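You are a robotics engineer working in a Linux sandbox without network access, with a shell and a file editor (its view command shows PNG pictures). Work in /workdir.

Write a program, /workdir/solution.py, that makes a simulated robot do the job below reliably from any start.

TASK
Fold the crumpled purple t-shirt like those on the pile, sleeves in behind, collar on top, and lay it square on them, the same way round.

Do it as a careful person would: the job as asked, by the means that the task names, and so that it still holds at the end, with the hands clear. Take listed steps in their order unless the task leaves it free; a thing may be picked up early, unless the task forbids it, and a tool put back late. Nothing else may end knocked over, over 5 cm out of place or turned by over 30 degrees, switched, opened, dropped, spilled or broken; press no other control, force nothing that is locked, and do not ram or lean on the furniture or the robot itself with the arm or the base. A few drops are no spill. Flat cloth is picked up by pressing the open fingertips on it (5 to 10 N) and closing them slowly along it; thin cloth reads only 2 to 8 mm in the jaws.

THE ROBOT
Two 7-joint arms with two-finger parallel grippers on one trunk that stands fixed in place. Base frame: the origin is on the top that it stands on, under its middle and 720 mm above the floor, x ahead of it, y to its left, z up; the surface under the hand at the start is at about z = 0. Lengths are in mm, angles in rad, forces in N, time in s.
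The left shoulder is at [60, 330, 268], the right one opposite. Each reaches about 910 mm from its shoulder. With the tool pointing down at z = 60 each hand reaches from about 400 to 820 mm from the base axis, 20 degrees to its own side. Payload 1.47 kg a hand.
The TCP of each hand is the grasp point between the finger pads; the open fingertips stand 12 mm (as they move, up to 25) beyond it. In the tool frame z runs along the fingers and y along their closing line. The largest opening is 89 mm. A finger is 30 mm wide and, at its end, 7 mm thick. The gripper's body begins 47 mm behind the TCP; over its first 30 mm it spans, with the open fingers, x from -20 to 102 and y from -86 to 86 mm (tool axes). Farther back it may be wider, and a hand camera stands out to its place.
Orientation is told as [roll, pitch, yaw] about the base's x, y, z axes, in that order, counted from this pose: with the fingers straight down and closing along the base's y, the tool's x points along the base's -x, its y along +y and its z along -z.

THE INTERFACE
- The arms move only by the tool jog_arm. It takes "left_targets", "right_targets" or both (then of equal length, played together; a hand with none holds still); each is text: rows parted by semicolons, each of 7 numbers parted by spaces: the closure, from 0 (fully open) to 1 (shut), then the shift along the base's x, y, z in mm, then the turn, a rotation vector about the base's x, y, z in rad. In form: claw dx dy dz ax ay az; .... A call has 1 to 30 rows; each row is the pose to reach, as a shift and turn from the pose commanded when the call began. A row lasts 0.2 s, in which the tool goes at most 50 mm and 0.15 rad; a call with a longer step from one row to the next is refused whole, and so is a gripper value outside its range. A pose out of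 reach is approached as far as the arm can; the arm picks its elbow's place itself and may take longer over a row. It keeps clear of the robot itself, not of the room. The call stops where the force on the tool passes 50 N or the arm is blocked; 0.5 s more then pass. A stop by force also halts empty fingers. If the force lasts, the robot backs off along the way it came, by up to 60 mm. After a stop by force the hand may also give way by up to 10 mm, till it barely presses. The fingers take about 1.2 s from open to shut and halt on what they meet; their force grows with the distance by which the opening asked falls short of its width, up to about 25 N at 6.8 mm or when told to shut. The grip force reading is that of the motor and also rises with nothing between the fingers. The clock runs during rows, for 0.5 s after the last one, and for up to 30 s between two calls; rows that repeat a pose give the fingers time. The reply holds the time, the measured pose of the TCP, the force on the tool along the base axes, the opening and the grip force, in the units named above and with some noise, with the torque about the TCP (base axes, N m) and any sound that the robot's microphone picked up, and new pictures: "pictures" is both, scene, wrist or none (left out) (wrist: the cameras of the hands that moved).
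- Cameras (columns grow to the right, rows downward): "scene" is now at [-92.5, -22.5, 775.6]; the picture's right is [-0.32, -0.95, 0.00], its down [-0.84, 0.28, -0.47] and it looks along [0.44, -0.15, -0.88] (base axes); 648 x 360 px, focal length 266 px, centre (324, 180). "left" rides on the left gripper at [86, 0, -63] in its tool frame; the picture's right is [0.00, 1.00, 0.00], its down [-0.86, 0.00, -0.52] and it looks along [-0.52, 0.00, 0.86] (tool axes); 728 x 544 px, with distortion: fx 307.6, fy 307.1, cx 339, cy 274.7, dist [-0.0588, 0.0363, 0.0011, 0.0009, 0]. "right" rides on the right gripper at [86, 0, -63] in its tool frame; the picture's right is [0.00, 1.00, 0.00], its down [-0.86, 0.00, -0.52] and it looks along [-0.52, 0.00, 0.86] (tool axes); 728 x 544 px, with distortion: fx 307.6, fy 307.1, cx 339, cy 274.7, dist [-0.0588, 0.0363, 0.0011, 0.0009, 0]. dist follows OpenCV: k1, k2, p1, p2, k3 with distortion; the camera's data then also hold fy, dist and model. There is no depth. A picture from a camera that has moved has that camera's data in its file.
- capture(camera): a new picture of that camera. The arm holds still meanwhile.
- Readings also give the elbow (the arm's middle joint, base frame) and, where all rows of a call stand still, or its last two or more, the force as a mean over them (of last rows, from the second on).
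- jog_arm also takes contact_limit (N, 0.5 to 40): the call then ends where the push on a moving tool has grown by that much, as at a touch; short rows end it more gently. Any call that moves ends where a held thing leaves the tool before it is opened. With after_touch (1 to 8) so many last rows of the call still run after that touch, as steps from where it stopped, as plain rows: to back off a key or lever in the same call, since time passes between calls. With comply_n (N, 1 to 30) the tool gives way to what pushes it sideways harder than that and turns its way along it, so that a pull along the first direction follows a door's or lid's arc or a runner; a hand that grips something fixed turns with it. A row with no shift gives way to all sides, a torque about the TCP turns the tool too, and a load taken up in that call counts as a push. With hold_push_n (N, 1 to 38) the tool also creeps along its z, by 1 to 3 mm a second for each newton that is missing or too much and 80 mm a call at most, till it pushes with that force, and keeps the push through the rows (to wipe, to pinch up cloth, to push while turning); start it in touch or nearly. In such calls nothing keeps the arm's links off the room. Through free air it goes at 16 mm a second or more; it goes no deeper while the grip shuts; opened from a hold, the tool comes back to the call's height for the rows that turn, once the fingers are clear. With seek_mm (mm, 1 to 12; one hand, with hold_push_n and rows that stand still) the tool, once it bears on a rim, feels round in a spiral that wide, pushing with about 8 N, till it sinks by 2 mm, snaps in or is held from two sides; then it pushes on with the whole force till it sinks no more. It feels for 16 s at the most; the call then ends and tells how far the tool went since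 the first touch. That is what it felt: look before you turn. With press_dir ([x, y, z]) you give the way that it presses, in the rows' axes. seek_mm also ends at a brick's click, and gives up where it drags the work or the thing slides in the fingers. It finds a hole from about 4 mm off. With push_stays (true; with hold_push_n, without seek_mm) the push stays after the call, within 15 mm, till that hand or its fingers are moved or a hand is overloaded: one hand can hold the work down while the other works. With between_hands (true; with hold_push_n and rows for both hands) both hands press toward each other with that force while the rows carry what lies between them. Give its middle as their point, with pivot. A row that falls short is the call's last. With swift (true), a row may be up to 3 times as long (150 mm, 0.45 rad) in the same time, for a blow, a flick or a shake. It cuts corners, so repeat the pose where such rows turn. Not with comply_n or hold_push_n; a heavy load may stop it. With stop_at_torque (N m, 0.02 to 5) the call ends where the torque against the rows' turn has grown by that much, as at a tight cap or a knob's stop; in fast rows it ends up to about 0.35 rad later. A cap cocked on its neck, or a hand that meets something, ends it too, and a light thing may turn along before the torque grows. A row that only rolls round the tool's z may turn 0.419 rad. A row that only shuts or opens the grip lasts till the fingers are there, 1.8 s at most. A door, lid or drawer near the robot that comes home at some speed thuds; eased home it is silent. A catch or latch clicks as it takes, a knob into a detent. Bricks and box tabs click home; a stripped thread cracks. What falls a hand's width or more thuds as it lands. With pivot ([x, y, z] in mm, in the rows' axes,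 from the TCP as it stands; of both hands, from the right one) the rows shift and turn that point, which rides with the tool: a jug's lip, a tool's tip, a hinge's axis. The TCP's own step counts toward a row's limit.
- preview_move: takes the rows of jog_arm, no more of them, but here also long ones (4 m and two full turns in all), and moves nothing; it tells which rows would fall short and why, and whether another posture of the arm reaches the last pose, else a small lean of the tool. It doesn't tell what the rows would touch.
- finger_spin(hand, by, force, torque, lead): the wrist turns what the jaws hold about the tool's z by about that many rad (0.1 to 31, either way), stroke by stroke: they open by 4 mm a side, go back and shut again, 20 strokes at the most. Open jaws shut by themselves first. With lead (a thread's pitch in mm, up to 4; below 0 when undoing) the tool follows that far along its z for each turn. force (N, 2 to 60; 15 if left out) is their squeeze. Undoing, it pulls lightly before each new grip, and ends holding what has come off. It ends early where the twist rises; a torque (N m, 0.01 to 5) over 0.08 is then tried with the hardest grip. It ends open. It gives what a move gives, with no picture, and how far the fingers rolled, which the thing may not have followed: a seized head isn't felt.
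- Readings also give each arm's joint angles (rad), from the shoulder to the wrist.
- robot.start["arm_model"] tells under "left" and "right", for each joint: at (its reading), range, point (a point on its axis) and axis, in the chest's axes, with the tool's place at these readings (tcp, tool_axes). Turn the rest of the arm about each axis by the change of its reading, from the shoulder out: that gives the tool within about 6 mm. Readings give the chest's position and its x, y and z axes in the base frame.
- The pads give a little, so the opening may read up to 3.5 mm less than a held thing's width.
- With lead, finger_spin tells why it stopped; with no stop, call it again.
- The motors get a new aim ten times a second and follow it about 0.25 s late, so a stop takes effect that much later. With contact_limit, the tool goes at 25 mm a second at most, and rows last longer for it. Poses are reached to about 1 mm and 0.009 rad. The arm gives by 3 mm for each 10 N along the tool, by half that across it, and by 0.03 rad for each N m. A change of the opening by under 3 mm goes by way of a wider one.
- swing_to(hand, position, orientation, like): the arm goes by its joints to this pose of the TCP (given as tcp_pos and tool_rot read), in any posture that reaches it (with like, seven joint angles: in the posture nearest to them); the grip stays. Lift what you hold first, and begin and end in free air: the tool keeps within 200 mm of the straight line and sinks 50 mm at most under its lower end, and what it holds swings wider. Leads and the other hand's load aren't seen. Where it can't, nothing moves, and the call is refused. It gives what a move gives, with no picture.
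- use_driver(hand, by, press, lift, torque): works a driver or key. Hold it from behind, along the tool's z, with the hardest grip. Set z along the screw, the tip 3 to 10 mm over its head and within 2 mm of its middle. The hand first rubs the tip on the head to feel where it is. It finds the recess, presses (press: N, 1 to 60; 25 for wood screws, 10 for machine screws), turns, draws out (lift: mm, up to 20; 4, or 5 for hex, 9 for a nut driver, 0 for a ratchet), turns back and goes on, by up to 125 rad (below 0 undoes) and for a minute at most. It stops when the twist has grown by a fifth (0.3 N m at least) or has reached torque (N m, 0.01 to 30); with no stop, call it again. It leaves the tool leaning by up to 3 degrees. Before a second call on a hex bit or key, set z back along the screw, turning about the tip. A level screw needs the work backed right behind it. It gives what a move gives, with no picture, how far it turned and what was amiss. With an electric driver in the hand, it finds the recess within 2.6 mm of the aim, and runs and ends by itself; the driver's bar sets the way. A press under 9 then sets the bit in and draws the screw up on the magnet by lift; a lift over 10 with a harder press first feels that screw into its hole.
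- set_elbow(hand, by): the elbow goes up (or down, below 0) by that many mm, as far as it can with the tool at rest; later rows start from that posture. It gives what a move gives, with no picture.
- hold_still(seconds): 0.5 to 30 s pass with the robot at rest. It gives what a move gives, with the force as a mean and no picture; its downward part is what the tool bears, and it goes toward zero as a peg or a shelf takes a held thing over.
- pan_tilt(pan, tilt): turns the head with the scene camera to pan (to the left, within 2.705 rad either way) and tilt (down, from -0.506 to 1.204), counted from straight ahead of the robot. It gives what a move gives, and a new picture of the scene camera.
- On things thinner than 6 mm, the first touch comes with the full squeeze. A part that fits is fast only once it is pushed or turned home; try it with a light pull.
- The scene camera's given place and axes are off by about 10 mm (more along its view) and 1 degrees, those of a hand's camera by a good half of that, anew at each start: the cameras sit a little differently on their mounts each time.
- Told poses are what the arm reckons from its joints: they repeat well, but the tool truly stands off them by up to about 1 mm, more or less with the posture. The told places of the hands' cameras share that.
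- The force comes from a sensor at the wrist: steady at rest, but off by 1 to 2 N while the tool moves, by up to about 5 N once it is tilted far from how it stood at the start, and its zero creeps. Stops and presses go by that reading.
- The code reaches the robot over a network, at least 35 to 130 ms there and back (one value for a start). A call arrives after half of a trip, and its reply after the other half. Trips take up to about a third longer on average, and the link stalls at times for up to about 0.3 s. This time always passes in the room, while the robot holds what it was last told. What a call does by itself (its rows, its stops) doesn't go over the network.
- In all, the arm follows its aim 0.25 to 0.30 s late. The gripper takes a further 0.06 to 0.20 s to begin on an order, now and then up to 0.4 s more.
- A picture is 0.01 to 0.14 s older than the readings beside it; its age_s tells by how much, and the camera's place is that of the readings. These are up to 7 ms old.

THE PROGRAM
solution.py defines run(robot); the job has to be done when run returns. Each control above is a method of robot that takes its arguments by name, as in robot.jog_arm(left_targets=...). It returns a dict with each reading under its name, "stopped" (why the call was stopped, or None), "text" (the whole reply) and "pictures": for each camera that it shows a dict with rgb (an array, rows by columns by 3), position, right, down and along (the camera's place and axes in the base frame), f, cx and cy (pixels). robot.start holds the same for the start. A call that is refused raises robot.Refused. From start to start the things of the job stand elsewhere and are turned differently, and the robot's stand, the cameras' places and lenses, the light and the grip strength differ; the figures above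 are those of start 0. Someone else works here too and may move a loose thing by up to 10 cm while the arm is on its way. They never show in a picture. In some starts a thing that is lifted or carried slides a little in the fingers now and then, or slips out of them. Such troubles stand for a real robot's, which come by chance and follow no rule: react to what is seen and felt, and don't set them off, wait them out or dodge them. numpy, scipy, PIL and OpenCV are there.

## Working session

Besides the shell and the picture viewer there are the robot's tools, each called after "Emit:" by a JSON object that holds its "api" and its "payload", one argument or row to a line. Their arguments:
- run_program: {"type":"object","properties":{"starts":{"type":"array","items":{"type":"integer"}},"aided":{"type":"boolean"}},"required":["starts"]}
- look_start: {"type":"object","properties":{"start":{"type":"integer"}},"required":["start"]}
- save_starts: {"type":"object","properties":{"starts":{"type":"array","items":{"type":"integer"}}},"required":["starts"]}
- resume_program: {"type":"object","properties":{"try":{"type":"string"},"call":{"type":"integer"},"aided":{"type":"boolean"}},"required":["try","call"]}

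Start 0 reads:
time: 0.0
left_tcp_pos: [450.1, 106.6, 282.4]
left_tool_rot: [0.0, 0.0, 0.0]
left_wrist_force: [0.0, 0.0, 0.0]
left_ft_torque: [0.0, 0.0, 0.0]
left_finger_gap: 88.7
left_grip_force: 0.0
left_joint angles: [0.482, -0.096, 0.037, 1.99, 0.003, 1.248, -2.623]
left_elbow: [80.9, 317.0, 565.1]
right_tcp_pos: [359.5, -155.6, 335.8]
right_tool_rot: [-0.003, 0.002, 0.0]
right_wrist_force: [0.0, 0.0, 0.0]
right_ft_torque: [0.0, 0.0, 0.0]
right_finger_gap: 88.7
right_grip_force: 0.1
right_joint angles: [1.037, -0.49, -0.391, 2.155, -0.183, 1.45, -2.429]
right_elbow: [29.0, -422.0, 549.1]
chest position: [-0.1, 0.0, 267.9]
chest axes: [[1.0, 0.0004, 0.0], [-0.0004, 1.0, 0.0], [0.0, 0.0, 1.0]]
head pan, tilt: [-0.323, 1.086]
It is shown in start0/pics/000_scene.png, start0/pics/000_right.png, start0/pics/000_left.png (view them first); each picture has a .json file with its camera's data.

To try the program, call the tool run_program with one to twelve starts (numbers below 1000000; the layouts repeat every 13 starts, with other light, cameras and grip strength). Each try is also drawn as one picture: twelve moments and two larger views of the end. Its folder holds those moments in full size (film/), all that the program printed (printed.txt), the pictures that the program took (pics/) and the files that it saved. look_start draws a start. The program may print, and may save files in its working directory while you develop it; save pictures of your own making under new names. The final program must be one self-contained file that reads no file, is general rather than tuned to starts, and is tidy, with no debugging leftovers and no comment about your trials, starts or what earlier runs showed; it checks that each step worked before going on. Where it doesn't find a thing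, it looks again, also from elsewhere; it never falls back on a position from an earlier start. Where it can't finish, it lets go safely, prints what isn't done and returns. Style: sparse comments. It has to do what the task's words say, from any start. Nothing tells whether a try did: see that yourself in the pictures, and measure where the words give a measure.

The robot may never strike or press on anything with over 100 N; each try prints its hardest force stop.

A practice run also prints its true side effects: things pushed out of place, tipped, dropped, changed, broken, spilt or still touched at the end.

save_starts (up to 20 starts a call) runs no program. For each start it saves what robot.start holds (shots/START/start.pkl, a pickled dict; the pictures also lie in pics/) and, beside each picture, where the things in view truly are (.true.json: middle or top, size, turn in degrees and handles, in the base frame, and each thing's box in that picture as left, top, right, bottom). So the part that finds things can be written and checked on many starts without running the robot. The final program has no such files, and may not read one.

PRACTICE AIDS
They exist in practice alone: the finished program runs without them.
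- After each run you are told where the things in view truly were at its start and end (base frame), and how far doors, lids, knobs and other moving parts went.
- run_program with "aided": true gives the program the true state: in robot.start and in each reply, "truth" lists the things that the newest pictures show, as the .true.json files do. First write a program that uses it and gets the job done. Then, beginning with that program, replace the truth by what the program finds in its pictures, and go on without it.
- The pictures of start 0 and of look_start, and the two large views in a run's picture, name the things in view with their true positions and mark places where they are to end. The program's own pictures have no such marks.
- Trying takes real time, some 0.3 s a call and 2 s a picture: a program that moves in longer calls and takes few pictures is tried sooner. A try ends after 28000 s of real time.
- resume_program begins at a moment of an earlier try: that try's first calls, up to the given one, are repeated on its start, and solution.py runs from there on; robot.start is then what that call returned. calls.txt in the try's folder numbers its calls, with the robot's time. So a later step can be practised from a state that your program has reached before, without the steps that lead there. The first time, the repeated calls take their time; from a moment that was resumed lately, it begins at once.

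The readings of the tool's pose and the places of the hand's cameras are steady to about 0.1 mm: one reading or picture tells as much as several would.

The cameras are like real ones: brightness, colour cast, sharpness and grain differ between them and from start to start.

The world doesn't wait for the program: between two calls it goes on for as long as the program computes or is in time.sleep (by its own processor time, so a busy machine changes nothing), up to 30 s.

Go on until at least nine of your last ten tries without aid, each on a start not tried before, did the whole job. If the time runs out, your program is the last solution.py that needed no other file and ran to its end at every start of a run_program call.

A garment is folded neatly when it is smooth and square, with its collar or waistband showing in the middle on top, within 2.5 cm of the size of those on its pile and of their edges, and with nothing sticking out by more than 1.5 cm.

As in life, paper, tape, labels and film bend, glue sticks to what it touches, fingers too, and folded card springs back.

```bash
cd /workdir; ls -laR . | head -50; cat start0/pics/*.json; nproc; free -g; python3 --version
```

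```text
.:
total 16
drwxr-xr-x  4 agent agent 4096 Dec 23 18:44 .
drwxr-xr-x 22 root  root  4096 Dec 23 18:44 ..
drwxr-xr-x  2 agent agent 4096 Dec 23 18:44 pics
drwxr-xr-x  3 agent agent 4096 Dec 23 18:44 start0

./pics:
total 8
drwxr-xr-x 2 agent agent 4096 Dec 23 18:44 .
drwxr-xr-x 4 agent agent 4096 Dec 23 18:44 ..

./start0:
total 12
drwxr-xr-x 3 agent agent 4096 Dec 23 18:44 .
drwxr-xr-x 4 agent agent 4096 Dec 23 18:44 ..
drwxr-xr-x 2 agent agent 4096 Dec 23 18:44 pics

./start0/pics:
total 1248
drwxr-xr-x 2 agent agent   4096 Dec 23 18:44 .
drwxr-xr-x 3 agent agent   4096 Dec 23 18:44 ..
-rw-r--r-- 1 agent agent    271 Jan  1  1970 000_left.json
-rw-r--r-- 1 agent agent 437400 Jan  1  1970 000_left.png
-rw-r--r-- 1 agent agent    273 Jan  1  1970 000_right.json
-rw-r--r-- 1 agent agent 471408 Jan  1  1970 000_right.png
-rw-r--r-- 1 agent agent    196 Jan  1  1970 000_scene.json
-rw-r--r-- 1 agent agent 343875 Jan  1  1970 000_scene.png
{"position": [363.9, 107.2, 345.6], "right": [-0.0015, 1.0, -0.0003], "down": [0.8564, 0.0014, 0.5163], "along": [0.5163, 0.0005, -0.8564], "f": 307.6, "cx": 339.0, "cy": 274.7, "fy": 307.1, "dist": [-0.0588, 0.0363, 0.0011, 0.0009, 0], "model": "radial", "age_s": 0.108}{"position": [273.1, -156.2, 398.6], "right": [-0.0013, 1.0, -0.0035], "down": [0.8572, 0.0029, 0.5151], "along": [0.5151, -0.0023, -0.8571], "f": 307.6, "cx": 339.0, "cy": 274.7, "fy": 307.1, "dist": [-0.0588, 0.0363, 0.0011, 0.0009, 0], "model": "radial", "age_s": 0.096}{"position": [-92.5, -22.5, 775.6], "right": [-0.3165, -0.9486, 0.0], "down": [-0.8391, 0.2799, -0.4664], "along": [0.4424, -0.1476, -0.8846], "f": 265.5, "cx": 324.0, "cy": 180.0, "age_s": 0.088}2
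               total        used        free      shared  buff/cache   available
Mem:               3           0           3           0           0           3
Swap:              0           0           0
Python 3.13.15
```

View /workdir/start0/pics/000_scene.png

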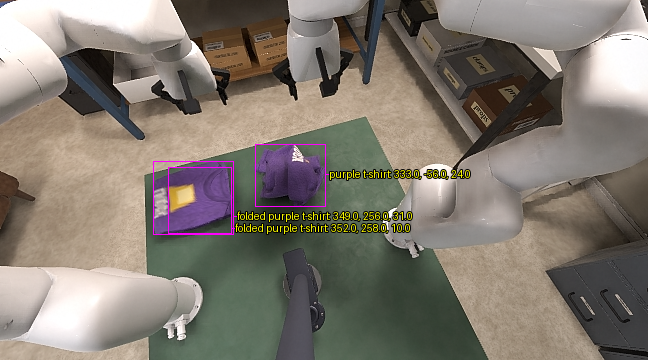

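View /workdir/start0/pics/000_right.png

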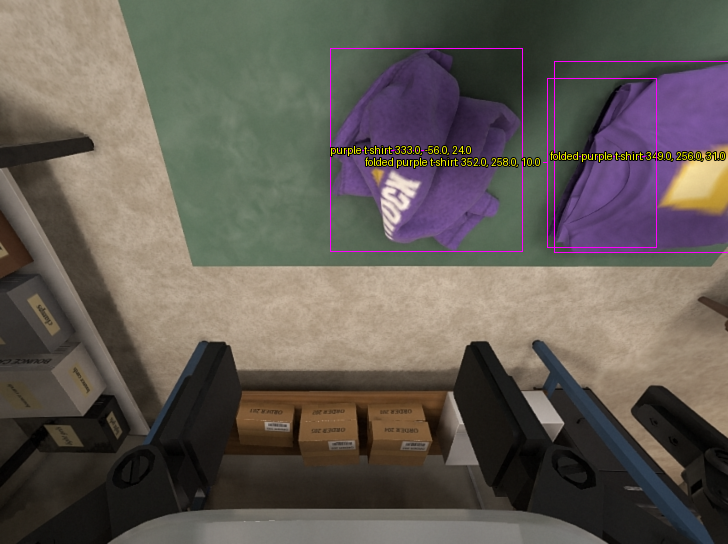

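View /workdir/start0/pics/000_left.png

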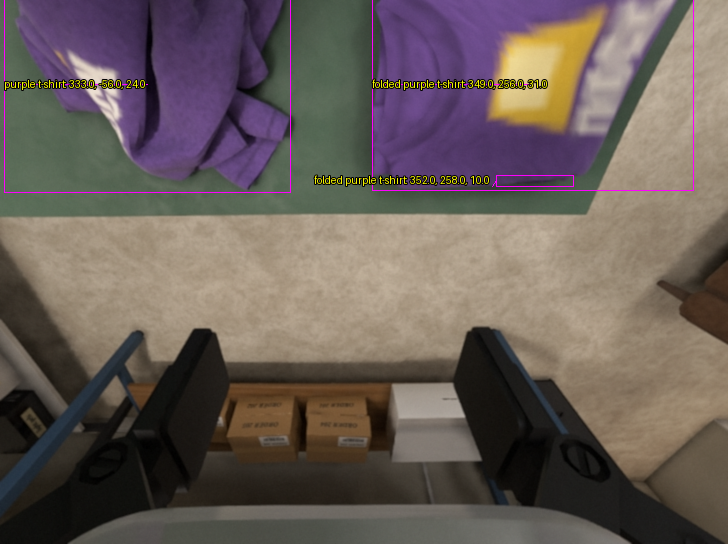

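Emit:
{"api": "save_starts", "payload": {
  "starts": [0,1,2,3,4,5,6,7,8,9,10,11,12,13,14,15,16,17,18,19]
}}

```text
shots/0: start.pkl, pics/000_scene.true.json, pics/000_right.true.json, pics/000_left.true.json
shots/1: start.pkl, pics/000_scene.true.json, pics/000_right.true.json, pics/000_left.true.json
shots/2: start.pkl, pics/000_scene.true.json, pics/000_right.true.json, pics/000_left.true.json
shots/3: start.pkl, pics/000_scene.true.json, pics/000_right.true.json, pics/000_left.true.json
shots/4: start.pkl, pics/000_scene.true.json, pics/000_right.true.json, pics/000_left.true.json
shots/5: start.pkl, pics/000_scene.true.json, pics/000_right.true.json, pics/000_left.true.json
shots/6: start.pkl, pics/000_scene.true.json, pics/000_right.true.json, pics/000_left.true.json
shots/7: start.pkl, pics/000_scene.true.json, pics/000_right.true.json, pics/000_left.true.json
shots/8: start.pkl, pics/000_scene.true.json, pics/000_right.true.json, pics/000_left.true.json
shots/9: start.pkl, pics/000_scene.true.json, pics/000_right.true.json, pics/000_left.true.json
shots/10: start.pkl, pics/000_scene.true.json, pics/000_right.true.json, pics/000_left.true.json
shots/11: start.pkl, pics/000_scene.true.json, pics/000_right.true.json, pics/000_left.true.json
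shots/12: start.pkl, pics/000_scene.true.json, pics/000_right.true.json, pics/000_left.true.json
shots/13: start.pkl, pics/000_scene.true.json, pics/000_right.true.json, pics/000_left.true.json
shots/14: start.pkl, pics/000_scene.true.json, pics/000_right.true.json, pics/000_left.true.json
shots/15: start.pkl, pics/000_scene.true.json, pics/000_right.true.json, pics/000_left.true.json
shots/16: start.pkl, pics/000_scene.true.json, pics/000_right.true.json, pics/000_left.true.json
shots/17: start.pkl, pics/000_scene.true.json, pics/000_right.true.json, pics/000_left.true.json
shots/18: start.pkl, pics/000_scene.true.json, pics/000_right.true.json, pics/000_left.true.json
shots/19: start.pkl, pics/000_scene.true.json, pics/000_right.true.json, pics/000_left.true.json
```

```bash
cd /workdir; pip list 2>/dev/null; which gcc g++ cc clang; lscpu | head -30; df -h /workdir
```

```text
Filesystem      Size  Used Avail Use% Mounted on
/dev/vda        252G  1.4G   80G   2% /which: no gcc in (/usr/local/sbin:/usr/local/bin:/usr/sbin:/usr/bin:/sbin:/bin)
which: no g++ in (/usr/local/sbin:/usr/local/bin:/usr/sbin:/usr/bin:/sbin:/bin)
which: no cc in (/usr/local/sbin:/usr/local/bin:/usr/sbin:/usr/bin:/sbin:/bin)
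which: no clang in (/usr/local/sbin:/usr/local/bin:/usr/sbin:/usr/bin:/sbin:/bin)
bash: lscpu: command not found
```

```bash
cd /workdir; mkdir -p v; python3 -c "
import numpy as np, cv2, pickle, json
ims=[]
for i in range(20):
    s=pickle.load(open(f'shots/{i}/start.pkl','rb'))
    im=s['pictures']['scene']['rgb'][:,:,::-1].copy()
    cv2.putText(im,str(i),(5,25),0,0.9,(0,255,255),2)
    ims.append(im)
    print(i,json.load(open(f'shots/{i}/pics/000_scene.true.json')))
cv2.imwrite('v/a.png',np.vstack([np.hstack(ims[r*3:r*3+3]) for r in range(3)]))
cv2.imwrite('v/b.png',np.vstack([np.hstack(ims[9+r*3:9+r*3+3]) for r in range(3)]))
"
```

```text
0 {'time_s': 0.0, 'things': [{'name': 'purple t-shirt', 'centre': [333.0, -56.0, 24.0], 'corners': [[221.0, -68.0, 13.0], [379.0, -168.0, 2.0], [460.0, 7.0, 13.0], [291.0, 60.0, 4.0]], 'top_z': 70.0, 'own_corners': [[333.0, 13.0, 1.0], [332.0, -13.0, 2.0], [282.0, -81.0, 1.0], [453.0, 0.0, 1.0]], 'lies_open': 0.2, 'neck': [374.0, -110.0, 2.0], 'box': [255, 144, 325, 206]}, {'name': 'folded purple t-shirt', 'centre': [349.0, 256.0, 31.0], 'size': [215.0, 244.0, 21.0], 'yaw': -179.0, 'tilt': 0, 'foot_top_z': [21.0, 41.0], 'box': [153, 161, 233, 234]}, {'name': 'folded purple t-shirt', 'centre': [352.0, 258.0, 10.0], 'size': [215.0, 244.0, 21.0], 'yaw': 179.0, 'tilt': 0, 'foot_top_z': [-2.0, 22.0], 'box': [168, 167, 231, 233]}]}
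1 {'time_s': 0.0, 'things': [{'name': 'purple t-shirt', 'centre': [394.0, -85.0, 24.0], 'corners': [[299.0, -144.0, 13.0], [484.0, -165.0, 2.0], [481.0, 27.0, 13.0], [306.0, 1.0, 4.0]], 'top_z': 70.0, 'own_corners': [[364.0, -22.0, 1.0], [374.0, -46.0, 2.0], [359.0, -129.0, 1.0], [477.0, 18.0, 1.0]], 'lies_open': 0.2, 'neck': [454.0, -115.0, 2.0], 'box': [292, 148, 361, 204]}, {'name': 'folded purple t-shirt', 'centre': [449.0, 256.0, 31.0], 'size': [215.0, 244.0, 21.0], 'yaw': -179.0, 'tilt': 0, 'foot_top_z': [21.0, 41.0], 'box': [189, 144, 263, 199]}, {'name': 'folded purple t-shirt', 'centre': [452.0, 259.0, 10.0], 'size': [215.0, 244.0, 21.0], 'yaw': 179.0, 'tilt': 0, 'foot_top_z': [-2.0, 22.0], 'box': [189, 164, 263, 201]}]}
2 {'time_s': 0.0, 'things': [{'name': 'purple t-shirt', 'centre': [458.0, 153.0, 24.0], 'corners': [[367.0, 87.0, 13.0], [554.0, 79.0, 2.0], [536.0, 271.0, 13.0], [364.0, 233.0, 4.0]], 'top_z': 70.0, 'own_corners': [[424.0, 213.0, 1.0], [436.0, 191.0, 2.0], [426.0, 107.0, 1.0], [534.0, 262.0, 1.0]], 'lies_open': 0.21, 'neck': [520.0, 127.0, 2.0], 'box': [289, 154, 352, 208]}, {'name': 'folded purple t-shirt', 'centre': [278.0, 427.0, 31.0], 'size': [215.0, 244.0, 21.0], 'yaw': -134.0, 'tilt': 0, 'foot_top_z': [21.0, 41.0], 'box': [189, 174, 272, 238]}, {'name': 'folded purple t-shirt', 'centre': [279.0, 432.0, 10.0], 'size': [215.0, 244.0, 21.0], 'yaw': -136.0, 'tilt': 0, 'foot_top_z': [-2.0, 22.0], 'box': [192, 214, 270, 240]}]}
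3 {'time_s': 0.0, 'things': [{'name': 'purple t-shirt', 'centre': [162.0, -144.0, 24.0], 'corners': [[72.0, -77.0, 13.0], [119.0, -257.0, 2.0], [297.0, -184.0, 13.0], [210.0, -31.0, 4.0]], 'top_z': 70.0, 'own_corners': [[209.0, -94.0, 1.0], [191.0, -112.0, 2.0], [108.0, -128.0, 1.0], [287.0, -185.0, 1.0]], 'lies_open': 0.21, 'neck': [155.0, -211.0, 2.0], 'box': [305, 150, 390, 231]}, {'name': 'folded purple t-shirt', 'centre': [427.0, 75.0, 31.0], 'size': [215.0, 244.0, 21.0], 'yaw': 136.0, 'tilt': 0, 'foot_top_z': [21.0, 41.0], 'box': [207, 98, 301, 172]}, {'name': 'folded purple t-shirt', 'centre': [432.0, 75.0, 10.0], 'size': [215.0, 244.0, 21.0], 'yaw': 134.0, 'tilt': 0, 'foot_top_z': [-2.0, 22.0], 'box': [240, 123, 301, 173]}]}
4 {'time_s': 0.0, 'things': [{'name': 'purple t-shirt', 'centre': [455.0, -39.0, 24.0], 'corners': [[342.0, -39.0, 13.0], [489.0, -155.0, 2.0], [587.0, 11.0, 13.0], [425.0, 81.0, 5.0]], 'top_z': 70.0, 'own_corners': [[462.0, 30.0, 1.0], [459.0, 4.0, 2.0], [402.0, -58.0, 1.0], [580.0, 5.0, 1.0]], 'lies_open': 0.2, 'neck': [490.0, -96.0, 2.0], 'box': [314, 155, 369, 203]}, {'name': 'folded purple t-shirt', 'centre': [549.0, 256.0, 31.0], 'size': [215.0, 244.0, 21.0], 'yaw': -179.0, 'tilt': 0, 'foot_top_z': [21.0, 41.0], 'box': [248, 139, 305, 175]}, {'name': 'folded purple t-shirt', 'centre': [552.0, 259.0, 10.0], 'size': [215.0, 244.0, 21.0], 'yaw': 179.0, 'tilt': 0, 'foot_top_z': [-2.0, 22.0], 'box': [248, 167, 298, 177]}]}
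5 {'time_s': 0.0, 'things': [{'name': 'purple t-shirt', 'centre': [198.0, -144.0, 24.0], 'corners': [[164.0, -37.0, 13.0], [97.0, -211.0, 2.0], [284.0, -256.0, 13.0], [303.0, -80.0, 4.0]], 'top_z': 70.0, 'own_corners': [[266.0, -131.0, 1.0], [240.0, -135.0, 2.0], [164.0, -99.0, 1.0], [276.0, -250.0, 1.0]], 'lies_open': 0.21, 'neck': [153.0, -194.0, 2.0], 'box': [301, 148, 359, 208]}, {'name': 'folded purple t-shirt', 'centre': [505.0, -249.0, 31.0], 'size': [215.0, 244.0, 21.0], 'yaw': 91.0, 'tilt': 0, 'foot_top_z': [21.0, 41.0], 'box': [303, 82, 362, 133]}, {'name': 'folded purple t-shirt', 'centre': [508.0, -253.0, 10.0], 'size': [215.0, 244.0, 21.0], 'yaw': 89.0, 'tilt': 0, 'foot_top_z': [-2.0, 22.0], 'box': [310, 118, 362, 134]}]}
6 {'time_s': 0.0, 'things': [{'name': 'purple t-shirt', 'centre': [323.0, -51.0, 24.0], 'corners': [[214.0, -77.0, 13.0], [384.0, -156.0, 2.0], [441.0, 28.0, 13.0], [267.0, 59.0, 4.0]], 'top_z': 70.0, 'own_corners': [[315.0, 18.0, 1.0], [317.0, -8.0, 2.0], [276.0, -82.0, 1.0], [435.0, 20.0, 1.0]], 'lies_open': 0.21, 'neck': [371.0, -99.0, 2.0], 'box': [299, 155, 365, 214]}, {'name': 'folded purple t-shirt', 'centre': [349.0, 256.0, 31.0], 'size': [215.0, 244.0, 21.0], 'yaw': -179.0, 'tilt': 0, 'foot_top_z': [21.0, 41.0], 'box': [205, 149, 279, 203]}, {'name': 'folded purple t-shirt', 'centre': [352.0, 258.0, 10.0], 'size': [215.0, 244.0, 21.0], 'yaw': 179.0, 'tilt': 0, 'foot_top_z': [-2.0, 22.0], 'box': [220, 200, 272, 204]}]}
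7 {'time_s': 0.0, 'things': [{'name': 'purple t-shirt', 'centre': [484.0, 322.0, 24.0], 'corners': [[448.0, 215.0, 13.0], [605.0, 317.0, 2.0], [479.0, 463.0, 13.0], [361.0, 332.0, 4.0]], 'top_z': 70.0, 'own_corners': [[421.0, 351.0, 1.0], [444.0, 339.0, 2.0], [485.0, 265.0, 1.0], [483.0, 454.0, 1.0]], 'lies_open': 0.21, 'neck': [550.0, 337.0, 2.0], 'box': [284, 157, 338, 200]}, {'name': 'folded purple t-shirt', 'centre': [278.0, 569.0, 31.0], 'size': [215.0, 244.0, 21.0], 'yaw': -134.0, 'tilt': 0, 'foot_top_z': [21.0, 41.0], 'box': [207, 167, 268, 212]}]}
8 {'time_s': 0.0, 'things': [{'name': 'purple t-shirt', 'centre': [308.0, -290.0, 24.0], 'corners': [[207.0, -241.0, 13.0], [288.0, -409.0, 2.0], [449.0, -304.0, 13.0], [334.0, -170.0, 4.0]], 'top_z': 70.0, 'own_corners': [[345.0, -232.0, 1.0], [330.0, -253.0, 2.0], [252.0, -284.0, 1.0], [439.0, -306.0, 1.0]], 'lies_open': 0.2, 'neck': [314.0, -357.0, 2.0], 'box': [316, 145, 373, 204]}, {'name': 'folded purple t-shirt', 'centre': [569.0, -66.0, 31.0], 'size': [215.0, 244.0, 21.0], 'yaw': 136.0, 'tilt': 0, 'foot_top_z': [21.0, 41.0], 'box': [234, 114, 307, 165]}, {'name': 'folded purple t-shirt', 'centre': [573.0, -67.0, 10.0], 'size': [215.0, 244.0, 21.0], 'yaw': 134.0, 'tilt': 0, 'foot_top_z': [-2.0, 22.0], 'box': [237, 134, 307, 167]}]}
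9 {'time_s': 0.0, 'things': [{'name': 'purple t-shirt', 'centre': [494.0, 196.0, 24.0], 'corners': [[475.0, 85.0, 13.0], [615.0, 209.0, 2.0], [469.0, 335.0, 13.0], [371.0, 188.0, 4.0]], 'top_z': 70.0, 'own_corners': [[428.0, 216.0, 1.0], [452.0, 207.0, 2.0], [504.0, 140.0, 1.0], [474.0, 327.0, 1.0]], 'lies_open': 0.21, 'neck': [557.0, 220.0, 2.0], 'box': [377, 135, 452, 193]}, {'name': 'folded purple t-shirt', 'centre': [349.0, 498.0, 31.0], 'size': [215.0, 244.0, 21.0], 'yaw': -134.0, 'tilt': 0, 'foot_top_z': [21.0, 41.0], 'box': [316, 117, 355, 164]}, {'name': 'folded purple t-shirt', 'centre': [349.0, 503.0, 10.0], 'size': [215.0, 244.0, 21.0], 'yaw': -136.0, 'tilt': 0, 'foot_top_z': [-2.0, 22.0], 'box': [339, 163, 350, 167]}]}
10 {'time_s': 0.0, 'things': [{'name': 'purple t-shirt', 'centre': [144.0, -153.0, 24.0], 'corners': [[71.0, -68.0, 13.0], [78.0, -255.0, 2.0], [268.0, -222.0, 13.0], [216.0, -53.0, 5.0]], 'top_z': 70.0, 'own_corners': [[201.0, -115.0, 1.0], [180.0, -128.0, 2.0], [95.0, -126.0, 1.0], [258.0, -221.0, 1.0]], 'lies_open': 0.21, 'neck': [123.0, -218.0, 2.0], 'box': [240, 152, 315, 226]}, {'name': 'folded purple t-shirt', 'centre': [427.0, 5.0, 31.0], 'size': [215.0, 244.0, 21.0], 'yaw': 136.0, 'tilt': 0, 'foot_top_z': [21.0, 41.0], 'box': [134, 141, 215, 206]}, {'name': 'folded purple t-shirt', 'centre': [432.0, 4.0, 10.0], 'size': [215.0, 244.0, 21.0], 'yaw': 134.0, 'tilt': 0, 'foot_top_z': [-2.0, 22.0], 'box': [168, 147, 216, 206]}]}
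11 {'time_s': 0.0, 'things': [{'name': 'purple t-shirt', 'centre': [425.0, 311.0, 24.0], 'corners': [[367.0, 215.0, 13.0], [542.0, 281.0, 2.0], [451.0, 450.0, 13.0], [307.0, 348.0, 4.0]], 'top_z': 70.0, 'own_corners': [[370.0, 353.0, 1.0], [390.0, 337.0, 2.0], [414.0, 256.0, 1.0], [452.0, 441.0, 1.0]], 'lies_open': 0.21, 'neck': [492.0, 312.0, 2.0], 'box': [269, 159, 322, 201]}, {'name': 'folded purple t-shirt', 'centre': [278.0, 569.0, 31.0], 'size': [215.0, 244.0, 21.0], 'yaw': -134.0, 'tilt': 0, 'foot_top_z': [21.0, 41.0], 'box': [238, 166, 257, 188]}, {'name': 'folded purple t-shirt', 'centre': [279.0, 573.0, 10.0], 'size': [215.0, 244.0, 21.0], 'yaw': -136.0, 'tilt': 0, 'foot_top_z': [-2.0, 22.0]}]}
12 {'time_s': 0.0, 'things': [{'name': 'purple t-shirt', 'centre': [249.0, -276.0, 24.0], 'corners': [[322.0, -177.0, 4.0], [177.0, -189.0, 13.0], [181.0, -376.0, 2.0], [371.0, -346.0, 13.0]], 'top_z': 70.0, 'own_corners': [[307.0, -238.0, 1.0], [285.0, -251.0, 2.0], [200.0, -247.0, 1.0], [362.0, -344.0, 1.0]], 'lies_open': 0.21, 'neck': [227.0, -339.0, 2.0], 'box': [306, 142, 380, 210]}, {'name': 'folded purple t-shirt', 'centre': [555.0, -299.0, 31.0], 'size': [215.0, 244.0, 21.0], 'yaw': 91.0, 'tilt': 0, 'foot_top_z': [21.0, 41.0], 'box': [270, 81, 344, 141]}, {'name': 'folded purple t-shirt', 'centre': [558.0, -303.0, 10.0], 'size': [215.0, 244.0, 21.0], 'yaw': 89.0, 'tilt': 0, 'foot_top_z': [-2.0, 22.0], 'box': [284, 116, 343, 143]}]}
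13 {'time_s': 0.0, 'things': [{'name': 'purple t-shirt', 'centre': [333.0, -56.0, 24.0], 'corners': [[221.0, -68.0, 13.0], [379.0, -168.0, 2.0], [460.0, 7.0, 13.0], [291.0, 60.0, 4.0]], 'top_z': 70.0, 'own_corners': [[333.0, 13.0, 1.0], [332.0, -13.0, 2.0], [282.0, -81.0, 1.0], [453.0, 0.0, 1.0]], 'lies_open': 0.2, 'neck': [374.0, -110.0, 2.0], 'box': [288, 155, 352, 212]}, {'name': 'folded purple t-shirt', 'centre': [349.0, 256.0, 31.0], 'size': [215.0, 244.0, 21.0], 'yaw': -179.0, 'tilt': 0, 'foot_top_z': [21.0, 41.0], 'box': [194, 159, 265, 216]}, {'name': 'folded purple t-shirt', 'centre': [352.0, 258.0, 10.0], 'size': [215.0, 244.0, 21.0], 'yaw': 179.0, 'tilt': 0, 'foot_top_z': [-2.0, 22.0], 'box': [205, 177, 265, 217]}]}
14 {'time_s': 0.0, 'things': [{'name': 'purple t-shirt', 'centre': [394.0, -85.0, 24.0], 'corners': [[299.0, -144.0, 13.0], [484.0, -165.0, 2.0], [481.0, 27.0, 13.0], [306.0, 1.0, 4.0]], 'top_z': 70.0, 'own_corners': [[364.0, -22.0, 1.0], [374.0, -46.0, 2.0], [359.0, -129.0, 1.0], [477.0, 18.0, 1.0]], 'lies_open': 0.2, 'neck': [454.0, -115.0, 2.0], 'box': [321, 154, 383, 209]}, {'name': 'folded purple t-shirt', 'centre': [449.0, 256.0, 31.0], 'size': [215.0, 244.0, 21.0], 'yaw': -179.0, 'tilt': 0, 'foot_top_z': [21.0, 41.0], 'box': [230, 140, 297, 187]}, {'name': 'folded purple t-shirt', 'centre': [452.0, 259.0, 10.0], 'size': [215.0, 244.0, 21.0], 'yaw': 179.0, 'tilt': 0, 'foot_top_z': [-2.0, 22.0], 'box': [229, 180, 289, 189]}]}
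15 {'time_s': 0.0, 'things': [{'name': 'purple t-shirt', 'centre': [458.0, 153.0, 24.0], 'corners': [[367.0, 87.0, 13.0], [554.0, 79.0, 2.0], [536.0, 271.0, 13.0], [364.0, 233.0, 4.0]], 'top_z': 70.0, 'own_corners': [[424.0, 213.0, 1.0], [436.0, 191.0, 2.0], [426.0, 107.0, 1.0], [534.0, 262.0, 1.0]], 'lies_open': 0.21, 'neck': [520.0, 127.0, 2.0], 'box': [275, 152, 343, 208]}, {'name': 'folded purple t-shirt', 'centre': [278.0, 427.0, 31.0], 'size': [215.0, 244.0, 21.0], 'yaw': -134.0, 'tilt': 0, 'foot_top_z': [21.0, 41.0], 'box': [203, 176, 258, 234]}, {'name': 'folded purple t-shirt', 'centre': [279.0, 432.0, 10.0], 'size': [215.0, 244.0, 21.0], 'yaw': -136.0, 'tilt': 0, 'foot_top_z': [-2.0, 22.0], 'box': [233, 218, 256, 236]}]}
16 {'time_s': 0.0, 'things': [{'name': 'purple t-shirt', 'centre': [162.0, -144.0, 24.0], 'corners': [[72.0, -77.0, 13.0], [119.0, -257.0, 2.0], [297.0, -184.0, 13.0], [210.0, -31.0, 4.0]], 'top_z': 70.0, 'own_corners': [[209.0, -94.0, 1.0], [191.0, -112.0, 2.0], [108.0, -128.0, 1.0], [287.0, -185.0, 1.0]], 'lies_open': 0.21, 'neck': [155.0, -211.0, 2.0], 'box': [279, 190, 343, 255]}, {'name': 'folded purple t-shirt', 'centre': [427.0, 75.0, 31.0], 'size': [215.0, 244.0, 21.0], 'yaw': 136.0, 'tilt': 0, 'foot_top_z': [21.0, 41.0], 'box': [188, 172, 263, 225]}, {'name': 'folded purple t-shirt', 'centre': [432.0, 75.0, 10.0], 'size': [215.0, 244.0, 21.0], 'yaw': 134.0, 'tilt': 0, 'foot_top_z': [-2.0, 22.0], 'box': [223, 184, 264, 226]}]}
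17 {'time_s': 0.0, 'things': [{'name': 'purple t-shirt', 'centre': [455.0, -39.0, 24.0], 'corners': [[342.0, -39.0, 13.0], [489.0, -155.0, 2.0], [587.0, 11.0, 13.0], [425.0, 81.0, 5.0]], 'top_z': 70.0, 'own_corners': [[462.0, 30.0, 1.0], [459.0, 4.0, 2.0], [402.0, -58.0, 1.0], [580.0, 5.0, 1.0]], 'lies_open': 0.2, 'neck': [490.0, -96.0, 2.0], 'box': [297, 155, 368, 218]}, {'name': 'folded purple t-shirt', 'centre': [549.0, 256.0, 31.0], 'size': [215.0, 244.0, 21.0], 'yaw': -179.0, 'tilt': 0, 'foot_top_z': [21.0, 41.0], 'box': [207, 139, 281, 188]}, {'name': 'folded purple t-shirt', 'centre': [552.0, 259.0, 10.0], 'size': [215.0, 244.0, 21.0], 'yaw': 179.0, 'tilt': 0, 'foot_top_z': [-2.0, 22.0], 'box': [207, 157, 281, 190]}]}
18 {'time_s': 0.0, 'things': [{'name': 'purple t-shirt', 'centre': [198.0, -144.0, 24.0], 'corners': [[164.0, -37.0, 13.0], [97.0, -211.0, 2.0], [284.0, -256.0, 13.0], [303.0, -80.0, 4.0]], 'top_z': 70.0, 'own_corners': [[266.0, -131.0, 1.0], [240.0, -135.0, 2.0], [164.0, -99.0, 1.0], [276.0, -250.0, 1.0]], 'lies_open': 0.21, 'neck': [153.0, -194.0, 2.0], 'box': [317, 199, 378, 257]}, {'name': 'folded purple t-shirt', 'centre': [505.0, -249.0, 31.0], 'size': [215.0, 244.0, 21.0], 'yaw': 91.0, 'tilt': 0, 'foot_top_z': [21.0, 41.0], 'box': [333, 120, 381, 154]}, {'name': 'folded purple t-shirt', 'centre': [508.0, -253.0, 10.0], 'size': [215.0, 244.0, 21.0], 'yaw': 89.0, 'tilt': 0, 'foot_top_z': [-2.0, 22.0]}]}
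19 {'time_s': 0.0, 'things': [{'name': 'purple t-shirt', 'centre': [323.0, -51.0, 24.0], 'corners': [[214.0, -77.0, 13.0], [384.0, -156.0, 2.0], [441.0, 28.0, 13.0], [267.0, 59.0, 4.0]], 'top_z': 70.0, 'own_corners': [[315.0, 18.0, 1.0], [317.0, -8.0, 2.0], [276.0, -82.0, 1.0], [435.0, 20.0, 1.0]], 'lies_open': 0.21, 'neck': [371.0, -99.0, 2.0], 'box': [294, 152, 369, 219]}, {'name': 'folded purple t-shirt', 'centre': [349.0, 255.0, 31.0], 'size': [215.0, 244.0, 21.0], 'yaw': -179.0, 'tilt': 0, 'foot_top_z': [21.0, 41.0], 'box': [189, 150, 271, 212]}, {'name': 'folded purple t-shirt', 'centre': [353.0, 258.0, 10.0], 'size': [215.0, 244.0, 21.0], 'yaw': 179.0, 'tilt': 0, 'foot_top_z': [-2.0, 22.0], 'box': [202, 172, 271, 213]}]}
```

View /workdir/v/a.png

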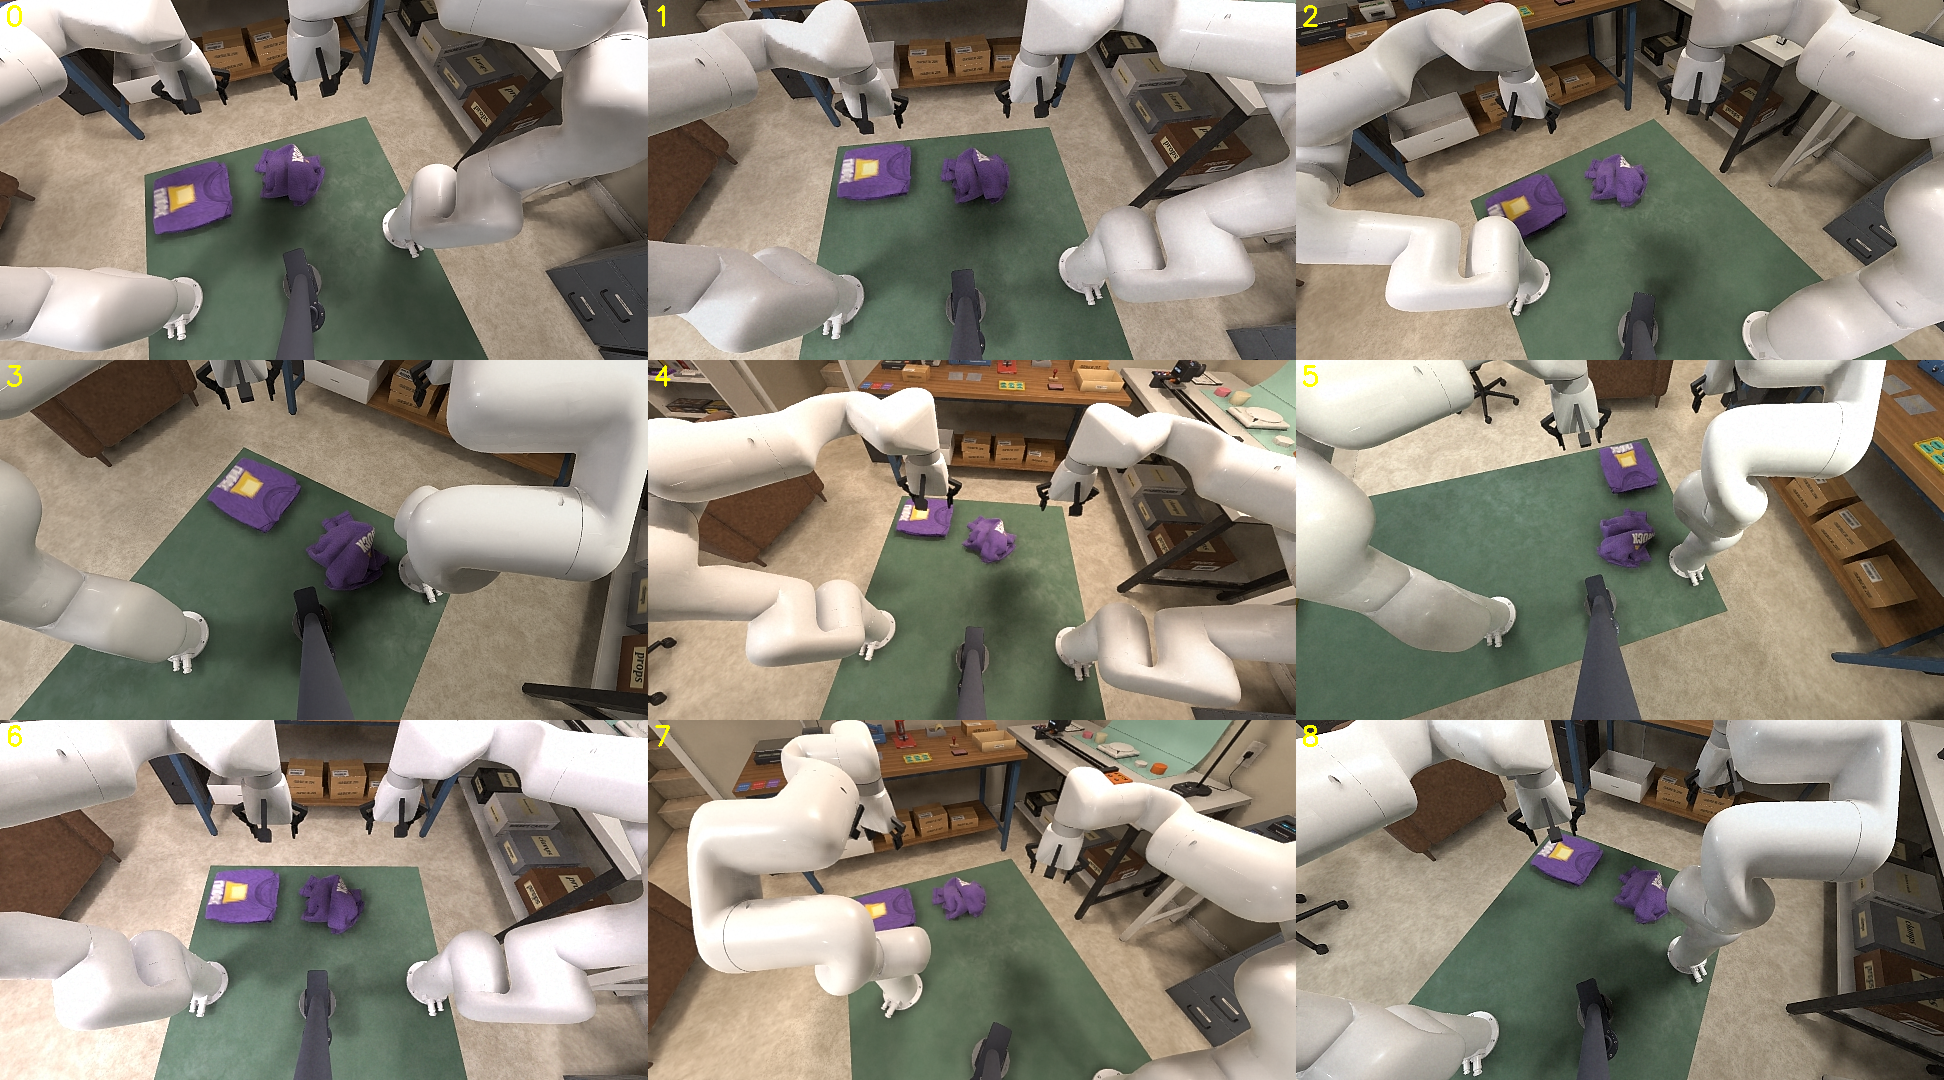

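View /workdir/v/b.png

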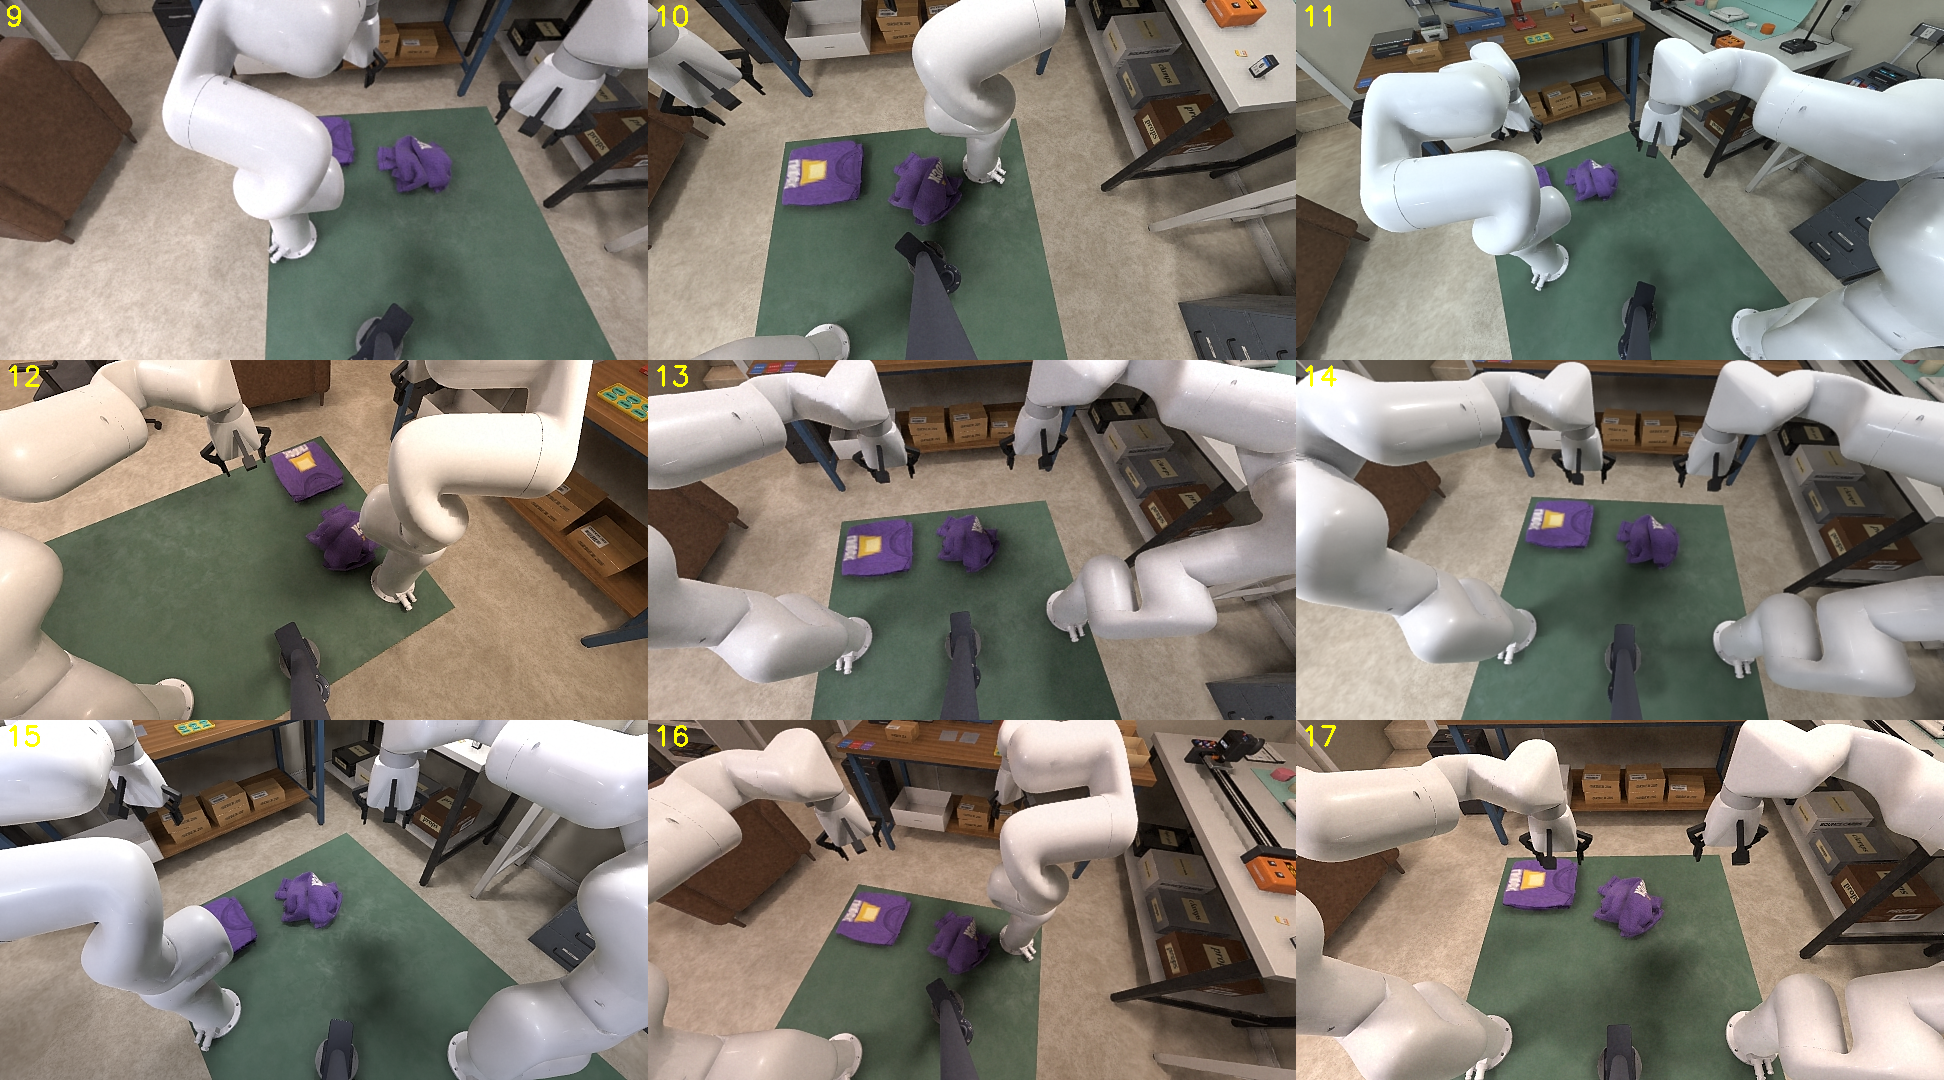

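```bash
cd /workdir; cat > tools.py <<'E'
import numpy as np, cv2, pickle, json
def project(cam,P):
    P=np.asarray(P,float); d=P-np.asarray(cam['position'])
    x=d@np.asarray(cam['right']); y=d@np.asarray(cam['down']); z=d@np.asarray(cam['along'])
    zz=np.maximum(z,1e-6); x=x/zz; y=y/zz
    ok=z>1
    if 'dist' in cam:
        k1,k2,p1,p2,k3=cam['dist']; r2=x*x+y*y; ok&=r2<3
        q=1+k1*r2+k2*r2*r2+k3*r2**3
        x,y=x*q+2*p1*x*y+p2*(r2+2*x*x), y*q+p1*(r2+2*y*y)+2*p2*x*y
    u=cam['f']*x+cam['cx']; v=cam.get('fy',cam['f'])*y+cam['cy']
    return np.stack([np.where(ok,u,-1e4),np.where(ok,v,-1e4)],-1)
def top(cam,x0=-300,x1=900,y0=-700,y1=800,res=2.,z=0):
    xs=np.arange(x1,x0,-res); ys=np.arange(y1,y0,-res)
    X,Y=np.meshgrid(xs,ys,indexing='ij')
    uv=project(cam,np.stack([X,Y,X*0+z],-1)).astype(np.float32)
    return cv2.remap(cam['rgb'],uv[...,0],uv[...,1],cv2.INTER_LINEAR)
def load(png):
    c=json.load(open(png[:-4]+'.json')); c['rgb']=cv2.imread(png)[:,:,::-1].copy(); return c
def grid(ims,n):
    h=max(i.shape[0] for i in ims); w=max(i.shape[1] for i in ims)
    ims=[cv2.copyMakeBorder(i,0,h-i.shape[0],0,w-i.shape[1],0) for i in ims]
    while len(ims)%n: ims.append(np.zeros_like(ims[0]))
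    return np.vstack([np.hstack(ims[i:i+n]) for i in range(0,len(ims),n)])
E
python3 -c "
from tools import *
ims=[]
for i in range(13):
    s=pickle.load(open(f'shots/{i}/start.pkl','rb'))
    res=3.
    im=top(s['pictures']['scene'],res=res)[:,:,::-1].copy()
    for x in range(-200,900,200): cv2.line(im,(0,int((900-x)/res)),(1000,int((900-x)/res)),(255,255,0) if x else (0,0,255),1)
    for y in range(-600,800,200): cv2.line(im,(int((800-y)/res),0),(int((800-y)/res),1000),(255,255,0) if y else (0,0,255),1)
    for y in (330,-330): cv2.circle(im,(int((800-y)/res),int((900-60)/res)),int(65/res),(0,0,255),2)
    cv2.putText(im,str(i),(5,25),0,0.9,(0,255,255),2)
    ims.append(im)
    print(i,s['left_tcp_pos'],s['right_tcp_pos'],s['left_joint angles'],s['right_joint angles'],s['head pan, tilt'],s['pictures']['scene']['position'],s['pictures']['scene']['f'],s['chest position'])
cv2.imwrite('v/a.png',grid(ims,4))
"
```

```text
0 [450.1, 106.6, 282.4] [359.5, -155.6, 335.8] [0.482, -0.096, 0.037, 1.99, 0.003, 1.248, -2.623] [1.037, -0.49, -0.391, 2.155, -0.183, 1.45, -2.429] [-0.323, 1.086] [-92.5 -22.5 775.6] 265.5 [-0.1, 0.0, 267.9]
1 [429.9, 172.3, 260.6] [414.8, -205.2, 278.5] [0.679, -0.253, -0.25, 2.203, -0.068, 1.185, -2.679] [1.388, -0.571, -0.85, 2.22, -0.429, 1.344, -2.416] [-0.12, 0.997] [-82.5  -9.4 782.3] 269.7 [-0.0, -0.0, 268.1]
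2 [382.7, 365.5, 305.4] [462.2, -24.4, 360.7] [1.114, -0.92, -0.801, 2.26, -0.609, 1.611, -2.615] [0.497, 0.103, 0.164, 1.539, -0.017, 1.501, -2.48] [0.225, 0.941] [-79.9  18.4 786.8] 267.5 [0.1, -0.0, 267.9]
3 [463.0, 11.8, 331.9] [353.0, -389.7, 334.4] [0.473, 0.122, 0.211, 1.6, -0.026, 1.422, -2.454] [-0.897, -0.716, 0.471, 2.267, 0.302, 1.536, 2.601] [-0.265, 1.155] [-97.  -17.1 771. ] 287.1 [0.0, -0.2, 268.0]
4 [361.7, 148.5, 322.4] [402.2, -229.2, 295.2] [1.073, -0.48, -0.417, 2.182, -0.192, 1.407, -2.412] [1.344, -0.667, -0.803, 2.227, -0.466, 1.431, -2.41] [0.073, 0.984] [-81.3   5.7 783.3] 218.4 [-0.0, 0.0, 268.0]
5 [386.7, -63.5, 317.8] [432.0, -473.6, 311.0] [0.785, 0.11, 0.099, 1.653, -0.01, 1.379, -2.255] [-1.134, -0.356, 0.649, 2.08, 0.216, 1.353, 2.578] [-0.283, 1.162] [-97.8 -18.  770.5] 229.6 [-0.1, 0.1, 268.0]
6 [376.2, 109.4, 303.2] [421.9, -190.0, 271.9] [1.04, -0.342, -0.367, 2.145, -0.126, 1.319, -2.416] [1.414, -0.506, -0.873, 2.203, -0.396, 1.302, -2.423] [-0.023, 1.072] [-87.8  -1.7 776.7] 247.3 [-0.1, 0.0, 267.9]
7 [327.9, 494.2, 364.2] [462.1, 24.8, 313.6] [-0.618, -0.545, 0.047, 2.15, 0.024, 1.536, 2.564] [0.579, 0.201, 0.164, 1.55, -0.033, 1.393, -2.396] [0.422, 0.892] [-82.1  35.  790.9] 237.3 [0.0, 0.0, 267.9]
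8 [389.8, -38.9, 328.5] [411.1, -491.4, 311.2] [0.777, 0.054, 0.068, 1.689, -0.003, 1.398, -2.297] [-1.051, -0.37, 0.52, 2.119, 0.187, 1.353, 2.541] [-0.354, 1.051] [-90.7 -25.6 778.2] 236.2 [-0.1, -0.0, 268.0]
9 [397.6, 410.3, 312.8] [461.8, 23.1, 333.3] [-0.831, -0.515, 0.468, 2.222, 0.227, 1.393, 2.683] [0.586, 0.202, 0.155, 1.492, -0.031, 1.45, -2.4] [0.709, 1.021] [-102.2   49.7  780.4] 290.8 [-0.1, 0.0, 268.0]
10 [463.3, -5.0, 332.8] [399.3, -445.1, 350.3] [0.48, 0.162, 0.237, 1.548, -0.038, 1.435, -2.423] [-1.0, -0.48, 0.513, 2.079, 0.229, 1.492, 2.585] [-0.916, 1.201] [-122.6  -48.7  768.1] 256.8 [-0.0, -0.0, 268.0]
11 [361.5, 509.0, 271.0] [385.5, 68.0, 318.5] [-0.967, -0.464, 0.363, 2.33, 0.168, 1.255, 2.45] [0.808, 0.12, 0.084, 1.637, -0.01, 1.384, -2.25] [0.323, 0.951] [-82.9  25.9 785.9] 220.3 [-0.0, 0.1, 268.0]
12 [454.5, -86.6, 256.1] [366.0, -525.6, 355.6] [0.852, 0.34, -0.047, 1.522, 0.017, 1.279, -2.34] [-1.035, -0.417, 0.365, 2.053, 0.143, 1.484, 2.429] [-0.497, 1.065] [-96.1 -34.8 777.2] 278.6 [0.1, -0.0, 268.1]
```

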